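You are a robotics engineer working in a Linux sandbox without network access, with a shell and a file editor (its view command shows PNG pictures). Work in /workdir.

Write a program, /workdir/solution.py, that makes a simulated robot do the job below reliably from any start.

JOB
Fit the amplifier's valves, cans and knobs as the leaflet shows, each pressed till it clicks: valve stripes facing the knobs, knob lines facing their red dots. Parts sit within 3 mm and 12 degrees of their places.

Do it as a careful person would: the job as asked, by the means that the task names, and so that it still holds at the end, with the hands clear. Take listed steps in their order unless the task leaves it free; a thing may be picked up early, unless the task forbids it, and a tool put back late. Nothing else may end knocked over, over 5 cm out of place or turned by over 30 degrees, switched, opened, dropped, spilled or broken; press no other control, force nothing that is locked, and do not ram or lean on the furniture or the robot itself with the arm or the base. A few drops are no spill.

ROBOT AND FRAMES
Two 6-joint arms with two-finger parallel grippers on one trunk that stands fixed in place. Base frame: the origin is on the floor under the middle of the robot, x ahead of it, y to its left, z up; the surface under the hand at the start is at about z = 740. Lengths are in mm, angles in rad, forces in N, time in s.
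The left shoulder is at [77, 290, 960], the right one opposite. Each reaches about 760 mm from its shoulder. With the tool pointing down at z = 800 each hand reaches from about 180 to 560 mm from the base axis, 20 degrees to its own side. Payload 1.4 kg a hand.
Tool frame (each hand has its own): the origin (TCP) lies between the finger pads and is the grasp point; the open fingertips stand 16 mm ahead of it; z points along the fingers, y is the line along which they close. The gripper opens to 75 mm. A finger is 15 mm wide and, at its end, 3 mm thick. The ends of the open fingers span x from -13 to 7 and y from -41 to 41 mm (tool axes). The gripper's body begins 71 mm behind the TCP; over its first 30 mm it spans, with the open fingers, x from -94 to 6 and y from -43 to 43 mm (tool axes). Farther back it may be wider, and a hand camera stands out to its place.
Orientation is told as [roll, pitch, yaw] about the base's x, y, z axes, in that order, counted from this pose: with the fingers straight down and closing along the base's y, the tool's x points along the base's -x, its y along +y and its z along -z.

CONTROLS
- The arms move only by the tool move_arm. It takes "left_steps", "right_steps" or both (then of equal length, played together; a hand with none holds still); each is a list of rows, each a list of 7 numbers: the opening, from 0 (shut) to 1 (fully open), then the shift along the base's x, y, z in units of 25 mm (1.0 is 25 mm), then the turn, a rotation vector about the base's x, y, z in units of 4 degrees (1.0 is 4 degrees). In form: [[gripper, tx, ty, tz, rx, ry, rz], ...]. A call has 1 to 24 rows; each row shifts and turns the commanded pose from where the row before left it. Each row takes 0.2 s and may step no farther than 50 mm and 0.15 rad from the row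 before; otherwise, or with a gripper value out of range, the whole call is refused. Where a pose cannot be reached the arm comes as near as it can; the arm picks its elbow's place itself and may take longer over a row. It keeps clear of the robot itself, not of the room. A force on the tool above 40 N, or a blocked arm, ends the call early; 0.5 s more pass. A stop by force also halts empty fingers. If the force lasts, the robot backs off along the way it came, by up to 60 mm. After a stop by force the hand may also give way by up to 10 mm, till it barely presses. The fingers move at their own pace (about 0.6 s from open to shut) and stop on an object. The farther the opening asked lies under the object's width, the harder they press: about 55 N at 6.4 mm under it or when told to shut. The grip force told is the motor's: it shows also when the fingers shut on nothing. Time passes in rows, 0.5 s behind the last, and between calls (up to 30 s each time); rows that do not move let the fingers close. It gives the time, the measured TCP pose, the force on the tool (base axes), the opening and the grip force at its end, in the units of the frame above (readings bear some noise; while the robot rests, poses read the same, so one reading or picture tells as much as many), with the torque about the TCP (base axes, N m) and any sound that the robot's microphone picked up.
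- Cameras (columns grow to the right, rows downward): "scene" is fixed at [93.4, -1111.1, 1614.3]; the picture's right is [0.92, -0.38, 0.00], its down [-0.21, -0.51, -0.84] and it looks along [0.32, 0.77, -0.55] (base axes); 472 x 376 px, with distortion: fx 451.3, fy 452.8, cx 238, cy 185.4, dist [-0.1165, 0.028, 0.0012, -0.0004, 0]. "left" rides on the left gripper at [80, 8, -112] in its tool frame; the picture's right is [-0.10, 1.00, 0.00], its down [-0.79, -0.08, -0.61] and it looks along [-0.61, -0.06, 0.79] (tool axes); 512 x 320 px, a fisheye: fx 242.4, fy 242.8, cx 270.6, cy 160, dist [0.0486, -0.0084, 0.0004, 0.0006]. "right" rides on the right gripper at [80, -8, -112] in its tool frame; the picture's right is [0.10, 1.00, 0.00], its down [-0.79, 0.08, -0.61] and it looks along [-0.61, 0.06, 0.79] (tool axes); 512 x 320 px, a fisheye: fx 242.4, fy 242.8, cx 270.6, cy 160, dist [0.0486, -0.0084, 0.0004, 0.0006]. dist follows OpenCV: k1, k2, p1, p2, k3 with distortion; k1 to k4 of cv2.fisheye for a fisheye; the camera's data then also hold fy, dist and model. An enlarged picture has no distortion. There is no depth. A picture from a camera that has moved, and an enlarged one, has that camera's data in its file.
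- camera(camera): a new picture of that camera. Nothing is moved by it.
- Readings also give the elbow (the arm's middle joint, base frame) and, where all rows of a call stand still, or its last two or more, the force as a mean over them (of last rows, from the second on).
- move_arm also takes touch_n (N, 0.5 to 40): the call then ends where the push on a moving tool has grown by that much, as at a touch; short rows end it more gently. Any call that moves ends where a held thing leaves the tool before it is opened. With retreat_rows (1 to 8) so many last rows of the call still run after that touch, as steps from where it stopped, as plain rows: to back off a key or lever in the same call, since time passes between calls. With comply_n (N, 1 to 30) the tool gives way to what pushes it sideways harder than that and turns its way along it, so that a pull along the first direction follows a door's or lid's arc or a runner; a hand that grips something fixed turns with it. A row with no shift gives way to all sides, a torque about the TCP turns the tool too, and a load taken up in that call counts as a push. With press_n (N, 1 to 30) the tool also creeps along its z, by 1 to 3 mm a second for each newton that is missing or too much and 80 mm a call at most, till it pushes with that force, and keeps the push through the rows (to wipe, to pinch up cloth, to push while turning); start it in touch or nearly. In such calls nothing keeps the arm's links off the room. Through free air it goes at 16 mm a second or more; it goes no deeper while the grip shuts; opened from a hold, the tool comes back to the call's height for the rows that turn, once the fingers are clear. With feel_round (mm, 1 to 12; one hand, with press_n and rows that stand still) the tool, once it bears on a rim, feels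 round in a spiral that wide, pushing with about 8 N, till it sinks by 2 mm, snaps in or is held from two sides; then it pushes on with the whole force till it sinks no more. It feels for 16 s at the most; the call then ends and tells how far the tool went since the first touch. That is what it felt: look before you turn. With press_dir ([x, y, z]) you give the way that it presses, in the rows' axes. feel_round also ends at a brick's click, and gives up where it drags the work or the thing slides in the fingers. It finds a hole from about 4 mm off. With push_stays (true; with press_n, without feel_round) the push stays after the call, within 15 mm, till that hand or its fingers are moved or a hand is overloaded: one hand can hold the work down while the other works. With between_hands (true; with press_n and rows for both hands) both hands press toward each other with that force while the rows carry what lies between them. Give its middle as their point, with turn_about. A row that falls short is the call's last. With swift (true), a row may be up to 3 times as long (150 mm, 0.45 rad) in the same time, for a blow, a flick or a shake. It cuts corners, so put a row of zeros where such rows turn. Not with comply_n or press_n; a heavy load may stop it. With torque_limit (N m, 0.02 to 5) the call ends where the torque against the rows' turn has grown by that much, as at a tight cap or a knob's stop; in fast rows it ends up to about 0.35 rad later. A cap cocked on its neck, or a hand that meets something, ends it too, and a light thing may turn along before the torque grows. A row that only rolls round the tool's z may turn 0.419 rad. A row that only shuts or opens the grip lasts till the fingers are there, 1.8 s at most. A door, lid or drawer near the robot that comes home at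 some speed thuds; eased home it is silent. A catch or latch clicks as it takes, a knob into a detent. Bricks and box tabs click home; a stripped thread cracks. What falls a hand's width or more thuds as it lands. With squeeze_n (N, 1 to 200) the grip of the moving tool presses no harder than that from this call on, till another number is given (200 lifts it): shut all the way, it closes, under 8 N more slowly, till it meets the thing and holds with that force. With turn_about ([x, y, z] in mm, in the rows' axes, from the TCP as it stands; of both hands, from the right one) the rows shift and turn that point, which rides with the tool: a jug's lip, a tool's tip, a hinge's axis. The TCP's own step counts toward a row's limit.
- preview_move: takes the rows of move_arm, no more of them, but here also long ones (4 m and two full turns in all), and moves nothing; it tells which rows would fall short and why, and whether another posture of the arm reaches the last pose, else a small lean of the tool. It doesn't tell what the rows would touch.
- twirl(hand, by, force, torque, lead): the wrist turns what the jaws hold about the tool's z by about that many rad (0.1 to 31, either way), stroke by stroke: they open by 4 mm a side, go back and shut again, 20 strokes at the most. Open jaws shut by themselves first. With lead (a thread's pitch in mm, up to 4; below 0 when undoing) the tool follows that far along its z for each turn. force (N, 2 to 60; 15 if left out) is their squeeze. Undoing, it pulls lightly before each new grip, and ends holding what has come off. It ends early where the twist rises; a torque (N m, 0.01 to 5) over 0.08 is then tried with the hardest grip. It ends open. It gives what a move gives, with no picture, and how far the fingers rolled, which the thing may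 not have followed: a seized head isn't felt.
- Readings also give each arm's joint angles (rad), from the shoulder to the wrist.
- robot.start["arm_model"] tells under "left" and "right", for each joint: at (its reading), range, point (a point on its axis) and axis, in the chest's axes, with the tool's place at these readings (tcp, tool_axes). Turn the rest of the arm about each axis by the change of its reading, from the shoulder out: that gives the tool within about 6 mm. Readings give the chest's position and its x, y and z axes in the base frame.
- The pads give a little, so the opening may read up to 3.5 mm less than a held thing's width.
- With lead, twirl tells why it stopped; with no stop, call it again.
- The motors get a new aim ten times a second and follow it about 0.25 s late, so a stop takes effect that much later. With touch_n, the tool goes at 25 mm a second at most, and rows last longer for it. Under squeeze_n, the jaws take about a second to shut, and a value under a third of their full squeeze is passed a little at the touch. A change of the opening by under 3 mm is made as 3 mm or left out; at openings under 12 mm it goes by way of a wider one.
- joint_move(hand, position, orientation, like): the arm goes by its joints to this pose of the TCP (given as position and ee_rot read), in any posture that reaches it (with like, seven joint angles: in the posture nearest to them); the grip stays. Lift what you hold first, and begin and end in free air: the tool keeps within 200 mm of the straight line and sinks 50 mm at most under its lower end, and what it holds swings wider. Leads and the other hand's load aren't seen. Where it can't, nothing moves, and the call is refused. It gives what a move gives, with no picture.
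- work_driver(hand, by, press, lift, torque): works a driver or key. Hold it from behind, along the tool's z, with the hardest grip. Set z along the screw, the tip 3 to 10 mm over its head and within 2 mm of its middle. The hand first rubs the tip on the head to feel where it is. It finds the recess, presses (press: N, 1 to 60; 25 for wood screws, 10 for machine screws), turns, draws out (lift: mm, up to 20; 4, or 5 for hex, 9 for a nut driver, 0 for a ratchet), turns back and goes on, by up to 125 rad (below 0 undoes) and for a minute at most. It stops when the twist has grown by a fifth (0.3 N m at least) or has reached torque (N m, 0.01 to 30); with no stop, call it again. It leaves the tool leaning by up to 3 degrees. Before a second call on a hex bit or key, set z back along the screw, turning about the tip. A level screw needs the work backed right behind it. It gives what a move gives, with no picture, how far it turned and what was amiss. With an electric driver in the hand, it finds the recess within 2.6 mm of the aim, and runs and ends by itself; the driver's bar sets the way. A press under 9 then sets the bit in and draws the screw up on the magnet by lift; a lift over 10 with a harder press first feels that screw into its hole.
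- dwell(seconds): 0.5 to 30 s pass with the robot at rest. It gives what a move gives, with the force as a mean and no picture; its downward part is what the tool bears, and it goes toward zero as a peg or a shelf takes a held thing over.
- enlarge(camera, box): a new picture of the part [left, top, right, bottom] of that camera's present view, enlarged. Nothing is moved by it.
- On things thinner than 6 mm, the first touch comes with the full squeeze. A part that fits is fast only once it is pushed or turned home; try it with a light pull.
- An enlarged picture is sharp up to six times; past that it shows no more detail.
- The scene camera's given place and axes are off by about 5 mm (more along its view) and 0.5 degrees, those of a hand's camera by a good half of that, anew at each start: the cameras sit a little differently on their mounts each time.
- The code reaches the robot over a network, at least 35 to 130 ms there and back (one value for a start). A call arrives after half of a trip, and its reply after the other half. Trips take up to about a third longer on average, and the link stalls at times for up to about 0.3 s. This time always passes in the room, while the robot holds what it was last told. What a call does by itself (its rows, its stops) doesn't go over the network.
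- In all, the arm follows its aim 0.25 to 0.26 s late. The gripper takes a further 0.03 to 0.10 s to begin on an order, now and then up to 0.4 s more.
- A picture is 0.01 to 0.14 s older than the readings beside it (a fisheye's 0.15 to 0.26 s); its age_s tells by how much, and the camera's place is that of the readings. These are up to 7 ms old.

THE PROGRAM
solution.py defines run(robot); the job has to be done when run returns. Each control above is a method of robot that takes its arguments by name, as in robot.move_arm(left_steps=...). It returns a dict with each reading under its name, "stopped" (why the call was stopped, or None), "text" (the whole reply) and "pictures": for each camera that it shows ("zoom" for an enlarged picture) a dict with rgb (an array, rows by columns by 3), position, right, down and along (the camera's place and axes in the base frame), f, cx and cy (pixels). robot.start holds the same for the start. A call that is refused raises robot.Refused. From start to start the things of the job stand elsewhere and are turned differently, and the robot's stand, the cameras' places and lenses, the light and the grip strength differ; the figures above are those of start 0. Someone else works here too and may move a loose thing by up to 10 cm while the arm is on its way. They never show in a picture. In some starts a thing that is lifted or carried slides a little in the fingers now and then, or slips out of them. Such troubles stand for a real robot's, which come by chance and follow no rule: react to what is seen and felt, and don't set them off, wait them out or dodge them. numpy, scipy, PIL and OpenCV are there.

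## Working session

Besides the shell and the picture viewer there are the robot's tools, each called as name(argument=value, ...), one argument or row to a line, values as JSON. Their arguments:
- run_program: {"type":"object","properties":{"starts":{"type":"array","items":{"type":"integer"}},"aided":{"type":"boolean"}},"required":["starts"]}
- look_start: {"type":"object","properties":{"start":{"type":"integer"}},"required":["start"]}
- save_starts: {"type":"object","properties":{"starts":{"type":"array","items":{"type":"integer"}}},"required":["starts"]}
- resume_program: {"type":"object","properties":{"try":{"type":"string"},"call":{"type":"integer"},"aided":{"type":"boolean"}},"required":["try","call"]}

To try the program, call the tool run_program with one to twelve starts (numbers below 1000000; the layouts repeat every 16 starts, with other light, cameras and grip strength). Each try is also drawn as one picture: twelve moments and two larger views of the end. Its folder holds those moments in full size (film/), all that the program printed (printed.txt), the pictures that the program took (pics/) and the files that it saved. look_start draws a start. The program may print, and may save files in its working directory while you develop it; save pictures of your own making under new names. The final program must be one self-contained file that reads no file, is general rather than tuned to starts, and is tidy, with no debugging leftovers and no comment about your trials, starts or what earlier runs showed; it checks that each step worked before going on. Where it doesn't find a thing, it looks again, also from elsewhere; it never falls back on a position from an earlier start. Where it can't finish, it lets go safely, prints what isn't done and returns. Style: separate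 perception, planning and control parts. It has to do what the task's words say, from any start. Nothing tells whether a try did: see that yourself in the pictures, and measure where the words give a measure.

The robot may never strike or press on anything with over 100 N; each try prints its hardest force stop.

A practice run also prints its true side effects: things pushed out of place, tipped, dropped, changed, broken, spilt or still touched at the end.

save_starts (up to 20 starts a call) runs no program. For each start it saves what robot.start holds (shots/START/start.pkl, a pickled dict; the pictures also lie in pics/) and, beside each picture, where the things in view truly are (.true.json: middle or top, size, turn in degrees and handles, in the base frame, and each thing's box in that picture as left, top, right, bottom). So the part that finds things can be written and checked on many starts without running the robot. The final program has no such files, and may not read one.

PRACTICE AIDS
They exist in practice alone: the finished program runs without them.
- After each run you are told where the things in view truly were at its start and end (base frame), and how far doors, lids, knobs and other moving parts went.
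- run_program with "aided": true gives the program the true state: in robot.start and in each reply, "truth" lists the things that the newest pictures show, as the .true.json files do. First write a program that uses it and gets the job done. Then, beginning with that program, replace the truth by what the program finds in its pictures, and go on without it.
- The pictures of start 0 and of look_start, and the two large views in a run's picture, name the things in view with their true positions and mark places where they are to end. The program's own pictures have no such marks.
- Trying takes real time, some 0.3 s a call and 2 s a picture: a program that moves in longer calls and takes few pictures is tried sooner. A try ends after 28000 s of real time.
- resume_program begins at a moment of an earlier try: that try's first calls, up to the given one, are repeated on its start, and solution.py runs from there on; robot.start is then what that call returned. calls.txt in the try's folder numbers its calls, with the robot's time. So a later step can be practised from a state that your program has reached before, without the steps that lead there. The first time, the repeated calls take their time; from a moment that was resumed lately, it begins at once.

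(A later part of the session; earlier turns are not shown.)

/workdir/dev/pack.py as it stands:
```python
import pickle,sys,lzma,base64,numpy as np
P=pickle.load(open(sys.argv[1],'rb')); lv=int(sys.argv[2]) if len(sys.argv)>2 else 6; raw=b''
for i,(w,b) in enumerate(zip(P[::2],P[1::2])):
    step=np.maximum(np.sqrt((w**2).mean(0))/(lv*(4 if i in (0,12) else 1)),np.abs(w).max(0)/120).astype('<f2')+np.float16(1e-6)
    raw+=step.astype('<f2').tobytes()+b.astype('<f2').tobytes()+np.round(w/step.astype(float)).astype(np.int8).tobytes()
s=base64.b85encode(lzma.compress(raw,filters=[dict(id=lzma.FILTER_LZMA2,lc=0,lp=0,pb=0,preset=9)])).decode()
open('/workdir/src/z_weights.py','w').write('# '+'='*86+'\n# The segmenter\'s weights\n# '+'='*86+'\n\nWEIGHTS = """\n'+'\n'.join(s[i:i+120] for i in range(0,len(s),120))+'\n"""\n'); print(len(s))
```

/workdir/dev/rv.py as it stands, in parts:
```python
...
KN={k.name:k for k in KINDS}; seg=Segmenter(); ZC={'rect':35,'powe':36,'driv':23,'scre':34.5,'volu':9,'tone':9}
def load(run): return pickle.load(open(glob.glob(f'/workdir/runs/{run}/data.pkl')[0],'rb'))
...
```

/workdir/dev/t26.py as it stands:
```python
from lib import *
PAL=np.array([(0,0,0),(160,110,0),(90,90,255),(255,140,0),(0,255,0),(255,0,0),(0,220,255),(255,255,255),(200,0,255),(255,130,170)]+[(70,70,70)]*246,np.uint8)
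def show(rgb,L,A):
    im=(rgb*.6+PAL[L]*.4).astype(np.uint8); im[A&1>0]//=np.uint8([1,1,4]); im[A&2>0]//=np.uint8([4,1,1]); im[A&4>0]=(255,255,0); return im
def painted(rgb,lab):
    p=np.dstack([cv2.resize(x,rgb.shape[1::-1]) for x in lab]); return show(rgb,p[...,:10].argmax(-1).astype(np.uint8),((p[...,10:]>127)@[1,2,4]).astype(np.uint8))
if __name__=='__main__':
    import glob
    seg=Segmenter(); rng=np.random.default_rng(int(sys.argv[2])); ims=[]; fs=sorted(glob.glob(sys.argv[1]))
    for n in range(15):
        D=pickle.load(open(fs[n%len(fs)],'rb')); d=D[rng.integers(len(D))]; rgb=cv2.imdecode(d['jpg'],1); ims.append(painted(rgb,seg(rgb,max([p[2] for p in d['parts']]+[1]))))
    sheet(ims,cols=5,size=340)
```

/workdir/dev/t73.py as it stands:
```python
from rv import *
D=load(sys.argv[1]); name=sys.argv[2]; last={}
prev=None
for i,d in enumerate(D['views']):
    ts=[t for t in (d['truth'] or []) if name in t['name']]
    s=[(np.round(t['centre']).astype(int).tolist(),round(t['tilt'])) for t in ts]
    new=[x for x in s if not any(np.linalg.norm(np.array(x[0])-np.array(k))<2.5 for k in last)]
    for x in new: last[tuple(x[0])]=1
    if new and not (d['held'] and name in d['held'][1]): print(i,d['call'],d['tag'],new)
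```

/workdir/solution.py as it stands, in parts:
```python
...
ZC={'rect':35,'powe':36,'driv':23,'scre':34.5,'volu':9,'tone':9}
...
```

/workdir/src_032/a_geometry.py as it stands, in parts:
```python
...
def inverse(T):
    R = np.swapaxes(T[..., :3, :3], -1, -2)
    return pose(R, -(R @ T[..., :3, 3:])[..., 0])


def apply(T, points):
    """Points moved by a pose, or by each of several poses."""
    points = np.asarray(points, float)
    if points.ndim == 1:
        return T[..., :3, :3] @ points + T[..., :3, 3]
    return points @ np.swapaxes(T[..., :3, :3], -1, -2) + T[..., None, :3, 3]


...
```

run_program(
  starts=[113,115,116,119,129,131,132,135,122,124,125,127],
  aided=true,
)

```text
start 113: the program ran to its end; ended at 456 s after 212 calls; force stops 0; side effects: none; picture: runs/033_start113/film.png
truly, at the start (base frame, mm): valve amplifier middle [523.0, 10.0, 796.0], turned -87.0 degrees; rectifier valve middle [648.0, 225.0, 759.0], turned 91.0 degrees; power valve middle [383.0, 405.0, 755.0], turned 178.0 degrees; power valve middle [632.0, -310.0, 755.0], turned -5.0 degrees; driver valve middle [525.0, 304.0, 781.0], turned -75.0 degrees; driver valve middle [506.0, -365.0, 755.0], turned -87.0 degrees; screening can middle [525.0, 236.0, 792.0], turned -90.0 degrees; screening can middle [525.0, -196.0, 792.0], turned -90.0 degrees; tone knob middle [443.0, 240.0, 767.0], turned -120.0 degrees; volume knob middle [455.0, -196.0, 767.0], turned -120.0 degrees; tone knob middle [455.0, -264.0, 767.0], turned -35.0 degrees; knob board middle [525.0, -230.0, 749.0], turned -90.0 degrees
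truly, at the end (base frame, mm): valve amplifier middle [523.0, 10.0, 796.0], turned -87.0 degrees; rectifier valve middle [400.0, -461.0, 758.0], turned 121.0 degrees; power valve middle [482.0, 401.0, 755.0], turned 180.0 degrees; power valve middle [643.0, 533.0, 755.0], turned 43.0 degrees; driver valve middle [525.0, 304.0, 781.0], turned -75.0 degrees; driver valve middle [500.0, -357.0, 755.0], turned 100.0 degrees; screening can middle [525.0, 236.0, 792.0], turned -90.0 degrees; screening can middle [525.0, -196.0, 792.0], turned -90.0 degrees; tone knob middle [443.0, 240.0, 767.0], turned -120.0 degrees; volume knob middle [455.0, -196.0, 767.0], turned -120.0 degrees; tone knob middle [455.0, -264.0, 767.0], turned -35.0 degrees; valve board middle [525.0, 270.0, 749.0], turned -90.0 degrees; knob board middle [525.0, -230.0, 749.0], turned -90.0 degrees

start 115: the program ran to its end; ended at 382 s after 163 calls; force stops 0; side effects: none; picture: runs/033_start115/film.png
truly, at the start (base frame, mm): valve amplifier middle [462.0, 79.0, 796.0], turned -87.0 degrees; rectifier valve middle [644.0, 299.0, 759.0], turned 116.0 degrees; power valve middle [592.0, 361.0, 794.0], turned -107.0 degrees; power valve middle [629.0, -220.0, 794.0], turned -39.0 degrees; driver valve middle [368.0, 356.0, 755.0], turned -77.0 degrees; driver valve middle [559.0, -221.0, 781.0], turned -129.0 degrees; screening can middle [509.0, 322.0, 780.0], turned 109.0 degrees; screening can middle [467.0, -144.0, 779.0], turned -18.0 degrees; tone knob middle [438.0, 272.0, 767.0], turned -75.0 degrees; volume knob middle [636.0, -143.0, 767.0], turned 95.0 degrees; tone knob middle [464.0, -228.0, 767.0], turned 76.0 degrees; valve board middle [524.0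, 323.0, 749.0], turned -87.0 degrees; knob board middle [559.0, -187.0, 749.0], turned -89.0 degrees
truly, at the end (base frame, mm): valve amplifier middle [462.0, 79.0, 796.0], turned -87.0 degrees; rectifier valve middle [757.0, 343.0, 759.0], turned -156.0 degrees; power valve middle [592.0, 361.0, 794.0], turned -107.0 degrees; power valve middle [629.0, -220.0, 794.0], turned -39.0 degrees; driver valve middle [368.0, 354.0, 755.0], turned 80.0 degrees; driver valve middle [559.0, -221.0, 781.0], turned -129.0 degrees; screening can middle [509.0, 322.0, 780.0], turned 117.0 degrees; screening can middle [388.0, 484.0, 774.0], turned -124.0 degrees; tone knob middle [438.0, 272.0, 767.0], turned -75.0 degrees; volume knob middle [636.0, -143.0, 767.0], turned 95.0 degrees; tone knob middle [464.0, -228.0, 767.0], turned 76.0 degrees; valve board middle [524.0, 323.0, 749.0], turned -87.0 degrees; knob board middle [559.0, -187.0, 749.0], turned -89.0 degrees

start 116: the program ran to its end; ended at 430 s after 189 calls; force stops 0; side effects: none; picture: runs/033_start116/film.png
truly, at the start (base frame, mm): valve amplifier middle [448.0, 38.0, 796.0], turned -4.0 degrees; rectifier valve middle [646.0, 296.0, 758.0], turned 163.0 degrees; power valve middle [595.0, 304.0, 794.0], turned -110.0 degrees; power valve middle [591.0, -262.0, 794.0], turned -41.0 degrees; driver valve middle [394.0, 347.0, 755.0], turned 151.0 degrees; driver valve middle [363.0, -212.0, 755.0], turned -95.0 degrees; screening can middle [525.0, 236.0, 792.0], turned -90.0 degrees; screening can middle [547.0, -177.0, 780.0], turned -126.0 degrees; tone knob middle [411.0, 238.0, 749.0], turned -98.0 degrees; volume knob middle [612.0, -150.0, 758.0], turned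 -180.0 degrees; tone knob middle [442.0, -339.0, 749.0], turned 89.0 degrees; valve board middle [525.0, 270.0, 749.0], turned -90.0 degrees; knob board middle [522.0, -227.0, 749.0], turned -91.0 degrees
truly, at the end (base frame, mm): valve amplifier middle [448.0, 38.0, 796.0], turned -4.0 degrees; rectifier valve middle [706.0, 297.0, 759.0], turned -8.0 degrees; power valve middle [595.0, 304.0, 794.0], turned -110.0 degrees; power valve middle [591.0, -262.0, 794.0], turned -41.0 degrees; driver valve middle [426.0, 399.0, 755.0], turned -34.0 degrees; driver valve middle [528.0, 469.0, 755.0], turned -42.0 degrees; screening can middle [525.0, 236.0, 792.0], turned -90.0 degrees; screening can middle [508.0, -229.0, 780.0], turned -127.0 degrees; tone knob middle [411.0, 238.0, 749.0], turned -98.0 degrees; volume knob middle [692.0, -116.0, 757.0], turned 52.0 degrees; tone knob middle [442.0, -339.0, 749.0], turned 89.0 degrees; valve board middle [525.0, 270.0, 749.0], turned -90.0 degrees; knob board middle [522.0, -227.0, 749.0], turned -91.0 degrees

start 119: the program ran to its end; ended at 602 s after 253 calls; force stops 0; side effects: none; picture: runs/033_start119/film.png
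truly, at the start (base frame, mm): valve amplifier middle [443.0, 106.0, 796.0], turned 3.0 degrees; rectifier valve middle [646.0, 359.0, 758.0], turned -18.0 degrees; power valve middle [546.0, 505.0, 755.0], turned -55.0 degrees; power valve middle [674.0, -221.0, 755.0], turned 104.0 degrees; driver valve middle [534.0, 442.0, 777.0], turned -84.0 degrees; driver valve middle [524.0, -148.0, 781.0], turned -132.0 degrees; screening can middle [519.0, 317.0, 792.0], turned -92.0 degrees; screening can middle [552.0, -11.0, 761.0], turned 94.0 degrees; tone knob middle [381.0, 340.0, 749.0], turned 141.0 degrees; volume knob middle [644.0, -81.0, 749.0], turned -29.0 degrees; tone knob middle [410.0, -166.0, 749.0], turned 85.0 degrees; valve board middle [521.0, 351.0, 749.0], turned -92.0 degrees; knob board middle [525.0, -114.0, 749.0], turned -92.0 degrees
truly, at the end (base frame, mm): valve amplifier middle [443.0, 106.0, 796.0], turned 3.0 degrees; rectifier valve middle [668.0, 358.0, 759.0], turned -7.0 degrees; power valve middle [615.0, 512.0, 755.0], turned -50.0 degrees; power valve middle [764.0, -211.0, 755.0], turned -72.0 degrees; driver valve middle [534.0, 442.0, 777.0], turned -84.0 degrees; driver valve middle [524.0, -148.0, 781.0], turned -132.0 degrees; screening can middle [519.0, 317.0, 792.0], turned -92.0 degrees; screening can middle [646.0, -5.0, 761.0], turned 94.0 degrees; tone knob middle [381.0, 340.0, 749.0], turned 141.0 degrees; volume knob middle [644.0, -81.0, 749.0], turned -29.0 degrees; tone knob middle [410.0, -166.0, 749.0], turned 85.0 degrees; valve board middle [521.0, 351.0, 749.0], turned -92.0 degrees; knob board middle [525.0, -114.0, 749.0], turned -92.0 degrees

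start 129: the program ran to its end; ended at 603 s after 249 calls; force stops 0; side effects: none; picture: runs/033_start129/film.png
truly, at the start (base frame, mm): valve amplifier middle [523.0, 10.0, 796.0], turned -87.0 degrees; rectifier valve middle [648.0, 226.0, 759.0], turned 91.0 degrees; power valve middle [383.0, 405.0, 755.0], turned 178.0 degrees; power valve middle [633.0, -309.0, 755.0], turned -5.0 degrees; driver valve middle [525.0, 304.0, 781.0], turned -75.0 degrees; driver valve middle [506.0, -365.0, 755.0], turned -87.0 degrees; screening can middle [525.0, 236.0, 792.0], turned -90.0 degrees; screening can middle [525.0, -196.0, 792.0], turned -90.0 degrees; tone knob middle [443.0, 240.0, 767.0], turned -120.0 degrees; volume knob middle [455.0, -196.0, 767.0], turned -120.0 degrees; tone knob middle [455.0, -264.0, 767.0], turned -35.0 degrees; valve board middle [525.0, 270.0, 749.0], turned -90.0 degrees; knob board middle [525.0, -230.0, 749.0], turned -90.0 degrees
truly, at the end (base frame, mm): valve amplifier middle [523.0, 10.0, 796.0], turned -87.0 degrees; rectifier valve middle [648.0, 226.0, 759.0], turned 91.0 degrees; power valve middle [389.0, 485.0, 755.0], turned 18.0 degrees; power valve middle [601.0, -386.0, 755.0], turned -39.0 degrees; driver valve middle [525.0, 304.0, 781.0], turned -75.0 degrees; driver valve middle [426.0, -390.0, 755.0], turned -95.0 degrees; screening can middle [581.0, 263.0, 792.0], turned -94.0 degrees; screening can middle [525.0, -196.0, 792.0], turned -90.0 degrees; tone knob middle [443.0, 240.0, 767.0], turned -120.0 degrees; volume knob middle [455.0, -196.0, 767.0], turned -120.0 degrees; tone knob middle [455.0, -264.0, 767.0], turned -35.0 degrees; valve board middle [525.0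, 270.0, 749.0], turned -90.0 degrees; knob board middle [525.0, -230.0, 749.0], turned -90.0 degrees

start 131: the program ran to its end; ended at 621 s after 249 calls; force stops 0; side effects: none; picture: runs/033_start131/film.png
truly, at the start (base frame, mm): valve amplifier middle [462.0, 79.0, 796.0], turned -87.0 degrees; rectifier valve middle [644.0, 299.0, 759.0], turned 116.0 degrees; power valve middle [592.0, 361.0, 794.0], turned -107.0 degrees; power valve middle [629.0, -220.0, 794.0], turned -39.0 degrees; driver valve middle [368.0, 356.0, 755.0], turned -77.0 degrees; driver valve middle [559.0, -221.0, 781.0], turned -129.0 degrees; screening can middle [509.0, 322.0, 780.0], turned 109.0 degrees; screening can middle [467.0, -144.0, 779.0], turned -18.0 degrees; tone knob middle [438.0, 272.0, 767.0], turned -75.0 degrees; volume knob middle [636.0, -143.0, 767.0], turned 95.0 degrees; tone knob middle [464.0, -228.0, 767.0], turned 76.0 degrees; valve board middle [524.0, 323.0, 749.0], turned -87.0 degrees; knob board middle [559.0, -187.0, 749.0], turned -89.0 degrees
truly, at the end (base frame, mm): valve amplifier middle [462.0, 79.0, 796.0], turned -87.0 degrees; rectifier valve middle [644.0, 299.0, 759.0], turned 101.0 degrees; power valve middle [592.0, 361.0, 794.0], turned -107.0 degrees; power valve middle [629.0, -220.0, 794.0], turned -39.0 degrees; driver valve middle [279.0, 379.0, 755.0], turned -111.0 degrees; driver valve middle [559.0, -221.0, 781.0], turned -129.0 degrees; screening can middle [445.0, 280.0, 779.0], turned 137.0 degrees; screening can middle [502.0, -156.0, 779.0], turned -16.0 degrees; tone knob middle [373.0, 250.0, 749.0], turned -81.0 degrees; volume knob middle [636.0, -143.0, 767.0], turned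 95.0 degrees; tone knob middle [464.0, -228.0, 767.0], turned 76.0 degrees; valve board middle [524.0, 323.0, 749.0], turned -87.0 degrees; knob board middle [559.0, -187.0, 749.0], turned -89.0 degrees

start 132: the program ran to its end; ended at 662 s after 284 calls; force stops 0; side effects: none; picture: runs/033_start132/film.png
truly, at the start (base frame, mm): valve amplifier middle [448.0, 38.0, 796.0], turned -4.0 degrees; rectifier valve middle [646.0, 296.0, 758.0], turned 163.0 degrees; power valve middle [595.0, 304.0, 794.0], turned -110.0 degrees; power valve middle [591.0, -261.0, 794.0], turned -40.0 degrees; driver valve middle [394.0, 347.0, 755.0], turned 151.0 degrees; driver valve middle [363.0, -212.0, 755.0], turned -95.0 degrees; screening can middle [525.0, 236.0, 792.0], turned -90.0 degrees; screening can middle [548.0, -177.0, 780.0], turned -126.0 degrees; tone knob middle [411.0, 238.0, 749.0], turned -98.0 degrees; volume knob middle [612.0, -150.0, 758.0], turned -180.0 degrees; tone knob middle [442.0, -339.0, 749.0], turned 89.0 degrees; valve board middle [525.0, 270.0, 749.0], turned -90.0 degrees; knob board middle [522.0, -227.0, 749.0], turned -90.0 degrees
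truly, at the end (base frame, mm): valve amplifier middle [448.0, 38.0, 796.0], turned -4.0 degrees; rectifier valve middle [665.0, 297.0, 758.0], turned 9.0 degrees; power valve middle [595.0, 304.0, 794.0], turned -110.0 degrees; power valve middle [591.0, -261.0, 794.0], turned -40.0 degrees; driver valve middle [337.0, 280.0, 755.0], turned 137.0 degrees; driver valve middle [277.0, -200.0, 755.0], turned 113.0 degrees; screening can middle [525.0, 236.0, 792.0], turned -90.0 degrees; screening can middle [509.0, -89.0, 761.0], turned 86.0 degrees; tone knob middle [411.0, 238.0, 749.0], turned -98.0 degrees; volume knob middle [612.0, -150.0, 758.0], turned -180.0 degrees; tone knob middle [442.0, -339.0, 749.0], turned 89.0 degrees; valve board middle [525.0, 270.0, 749.0], turned -90.0 degrees; knob board middle [522.0, -227.0, 749.0], turned -90.0 degrees

start 135: the program ran to its end; ended at 580 s after 250 calls; force stops 0; side effects: amp rectifier on the floor; picture: runs/033_start135/film.png
truly, at the start (base frame, mm): valve amplifier middle [443.0, 106.0, 796.0], turned 3.0 degrees; rectifier valve middle [646.0, 359.0, 758.0], turned -18.0 degrees; power valve middle [546.0, 505.0, 755.0], turned -55.0 degrees; power valve middle [674.0, -221.0, 755.0], turned 104.0 degrees; driver valve middle [534.0, 442.0, 777.0], turned -84.0 degrees; driver valve middle [524.0, -148.0, 781.0], turned -132.0 degrees; screening can middle [519.0, 317.0, 792.0], turned -92.0 degrees; screening can middle [552.0, -11.0, 761.0], turned 94.0 degrees; tone knob middle [381.0, 340.0, 749.0], turned 141.0 degrees; volume knob middle [644.0, -81.0, 749.0], turned -29.0 degrees; tone knob middle [410.0, -166.0, 749.0], turned 85.0 degrees; valve board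 middle [521.0, 351.0, 749.0], turned -92.0 degrees; knob board middle [525.0, -114.0, 749.0], turned -92.0 degrees
truly, at the end (base frame, mm): valve amplifier middle [443.0, 106.0, 796.0], turned 3.0 degrees; rectifier valve middle [-288.0, -1077.0, 19.0], turned -9.0 degrees; power valve middle [541.0, -300.0, 755.0], turned 140.0 degrees; power valve middle [674.0, -221.0, 755.0], turned 104.0 degrees; driver valve middle [534.0, 442.0, 777.0], turned -84.0 degrees; driver valve middle [524.0, -148.0, 781.0], turned -132.0 degrees; screening can middle [519.0, 317.0, 792.0], turned -92.0 degrees; screening can middle [350.0, 472.0, 774.0], turned -129.0 degrees; tone knob middle [381.0, 340.0, 749.0], turned 141.0 degrees; volume knob middle [644.0, -81.0, 749.0], turned -29.0 degrees; tone knob middle [410.0, -166.0, 749.0], turned 85.0 degrees; valve board middle [521.0, 351.0, 749.0], turned -92.0 degrees; knob board middle [525.0, -114.0, 749.0], turned -92.0 degrees

start 122: the program ran to its end; ended at 370 s after 149 calls; force stops 0; side effects: none; picture: runs/033_start122/film.png
truly, at the start (base frame, mm): valve amplifier middle [465.0, 12.0, 796.0], turned -24.0 degrees; rectifier valve middle [595.0, 236.0, 793.0], turned -55.0 degrees; power valve middle [742.0, 288.0, 755.0], turned -26.0 degrees; power valve middle [595.0, -264.0, 794.0], turned -40.0 degrees; driver valve middle [525.0, 304.0, 781.0], turned -75.0 degrees; driver valve middle [525.0, -264.0, 781.0], turned -130.0 degrees; screening can middle [525.0, 236.0, 792.0], turned -90.0 degrees; screening can middle [525.0, -196.0, 792.0], turned -90.0 degrees; tone knob middle [468.0, 156.0, 749.0], turned 171.0 degrees; volume knob middle [433.0, -210.0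, 767.0], turned -141.0 degrees; tone knob middle [455.0, -264.0, 767.0], turned -35.0 degrees; valve board middle [525.0, 270.0, 749.0], turned -90.0 degrees; knob board middle [525.0, -230.0, 749.0], turned -90.0 degrees
truly, at the end (base frame, mm): valve amplifier middle [465.0, 12.0, 796.0], turned -24.0 degrees; rectifier valve middle [595.0, 236.0, 793.0], turned -55.0 degrees; power valve middle [647.0, -413.0, 755.0], turned 31.0 degrees; power valve middle [595.0, -264.0, 794.0], turned -40.0 degrees; driver valve middle [525.0, 304.0, 781.0], turned -75.0 degrees; driver valve middle [525.0, -264.0, 781.0], turned -130.0 degrees; screening can middle [525.0, 236.0, 792.0], turned -90.0 degrees; screening can middle [525.0, -196.0, 792.0], turned -90.0 degrees; tone knob middle [468.0, 156.0, 749.0], turned 171.0 degrees; volume knob middle [433.0, -210.0, 767.0], turned -141.0 degrees; tone knob middle [455.0, -264.0, 767.0], turned -35.0 degrees; valve board middle [525.0, 270.0, 749.0], turned -90.0 degrees; knob board middle [525.0, -230.0, 749.0], turned -90.0 degrees

start 124: the program ran to its end; ended at 653 s after 292 calls; force stops 0; side effects: none; picture: runs/033_start124/film.png
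truly, at the start (base frame, mm): valve amplifier middle [519.0, 29.0, 796.0], turned -3.0 degrees; rectifier valve middle [697.0, 298.0, 758.0], turned 161.0 degrees; power valve middle [610.0, 331.0, 794.0], turned -96.0 degrees; power valve middle [698.0, -313.0, 755.0], turned 179.0 degrees; driver valve middle [463.0, 383.0, 755.0], turned -165.0 degrees; driver valve middle [575.0, -264.0, 781.0], turned -130.0 degrees; screening can middle [536.0, 217.0, 780.0], turned -127.0 degrees; screening can middle [605.0, -163.0, 780.0], turned 91.0 degrees; tone knob middle [449.0, 221.0, 749.0], turned -21.0 degrees; volume knob middle [509.0, -245.0, 767.0], turned 62.0 degrees; tone knob middle [475.0, -306.0, 749.0], turned 42.0 degrees; valve board middle [550.0, 280.0, 749.0], turned -76.0 degrees; knob board middle [575.0, -230.0, 749.0], turned -90.0 degrees
truly, at the end (base frame, mm): valve amplifier middle [519.0, 29.0, 796.0], turned -3.0 degrees; rectifier valve middle [725.0, 381.0, 758.0], turned 9.0 degrees; power valve middle [610.0, 331.0, 794.0], turned -96.0 degrees; power valve middle [268.0, 421.0, 755.0], turned 33.0 degrees; driver valve middle [443.0, -445.0, 755.0], turned 121.0 degrees; driver valve middle [575.0, -264.0, 781.0], turned -130.0 degrees; screening can middle [643.0, 161.0, 761.0], turned 130.0 degrees; screening can middle [615.0, -170.0, 779.0], turned -16.0 degrees; tone knob middle [449.0, 221.0, 749.0], turned -21.0 degrees; volume knob middle [509.0, -245.0, 767.0], turned 62.0 degrees; tone knob middle [475.0, -306.0, 749.0], turned 42.0 degrees; valve board middle [550.0, 280.0, 749.0], turned -76.0 degrees; knob board middle [575.0, -230.0, 749.0], turned -90.0 degrees

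start 125: the program ran to its end; ended at 701 s after 314 calls; force stops 0; side effects: none; picture: runs/033_start125/film.png
truly, at the start (base frame, mm): valve amplifier middle [432.0, 1.0, 796.0], turned -15.0 degrees; rectifier valve middle [661.0, 197.0, 758.0], turned 103.0 degrees; power valve middle [599.0, 402.0, 755.0], turned 178.0 degrees; power valve middle [678.0, -277.0, 755.0], turned -140.0 degrees; driver valve middle [487.0, 352.0, 755.0], turned -97.0 degrees; driver valve middle [494.0, -273.0, 781.0], turned -133.0 degrees; screening can middle [685.0, 258.0, 762.0], turned -45.0 degrees; screening can middle [413.0, -205.0, 780.0], turned -94.0 degrees; tone knob middle [447.0, 228.0, 767.0], turned -91.0 degrees; volume knob middle [567.0, -193.0, 767.0], turned 172.0 degrees; tone knob middle [372.0, -291.0, 752.0], turned -83.0 degrees; valve board middle [525.0, 270.0, 749.0], turned -90.0 degrees; knob board middle [496.0, -239.0, 749.0], turned -93.0 degrees
truly, at the end (base frame, mm): valve amplifier middle [432.0, 1.0, 796.0], turned -15.0 degrees; rectifier valve middle [661.0, 175.0, 760.0], turned -89.0 degrees; power valve middle [616.0, 479.0, 755.0], turned 11.0 degrees; power valve middle [648.0, -205.0, 755.0], turned 55.0 degrees; driver valve middle [566.0, -484.0, 755.0], turned 135.0 degrees; driver valve middle [494.0, -273.0, 781.0], turned -133.0 degrees; screening can middle [697.0, 247.0, 762.0], turned -46.0 degrees; screening can middle [412.0, -185.0, 779.0], turned 94.0 degrees; tone knob middle [447.0, 228.0, 767.0], turned -91.0 degrees; volume knob middle [567.0, -193.0, 767.0], turned 172.0 degrees; tone knob middle [334.0, -240.0, 752.0], turned 36.0 degrees; knob board middle [496.0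, -239.0, 749.0], turned -93.0 degrees; valve board middle [525.0, 270.0, 749.0], turned -90.0 degrees

start 127: the program ran to its end; ended at 800 s after 362 calls; force stops 0; side effects: none; picture: runs/033_start127/film.png
truly, at the start (base frame, mm): valve amplifier middle [490.0, 44.0, 796.0], turned 7.0 degrees; rectifier valve middle [709.0, 289.0, 758.0], turned 125.0 degrees; power valve middle [758.0, 340.0, 755.0], turned -157.0 degrees; power valve middle [564.0, -314.0, 755.0], turned 101.0 degrees; driver valve middle [470.0, 394.0, 755.0], turned -72.0 degrees; driver valve middle [544.0, -209.0, 781.0], turned -130.0 degrees; screening can middle [480.0, 177.0, 779.0], turned -97.0 degrees; screening can middle [512.0, -131.0, 780.0], turned 71.0 degrees; tone knob middle [464.0, 321.0, 767.0], turned -105.0 degrees; volume knob middle [618.0, -128.0, 767.0], turned -107.0 degrees; tone knob middle [474.0, -209.0, 767.0], turned -35.0 degrees; valve board middle [549.0, 296.0, 749.0], turned -97.0 degrees; knob board middle [544.0, -175.0, 749.0], turned -90.0 degrees
truly, at the end (base frame, mm): valve amplifier middle [490.0, 44.0, 796.0], turned 7.0 degrees; rectifier valve middle [788.0, 336.0, 758.0], turned -29.0 degrees; power valve middle [354.0, -488.0, 755.0], turned -15.0 degrees; power valve middle [647.0, -299.0, 755.0], turned -62.0 degrees; driver valve middle [485.0, -470.0, 755.0], turned 138.0 degrees; driver valve middle [544.0, -209.0, 781.0], turned -130.0 degrees; screening can middle [525.0, 204.0, 762.0], turned -99.0 degrees; screening can middle [543.0, -129.0, 779.0], turned 1.0 degrees; tone knob middle [464.0, 321.0, 767.0], turned -105.0 degrees; volume knob middle [618.0, -128.0, 767.0], turned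 -107.0 degrees; tone knob middle [474.0, -209.0, 767.0], turned -35.0 degrees; valve board middle [549.0, 296.0, 749.0], turned -97.0 degrees; knob board middle [544.0, -175.0, 749.0], turned -90.0 degrees; amplifier leaflet middle [848.0, -44.0, 873.0], turned -87.0 degrees
CAP 0
```

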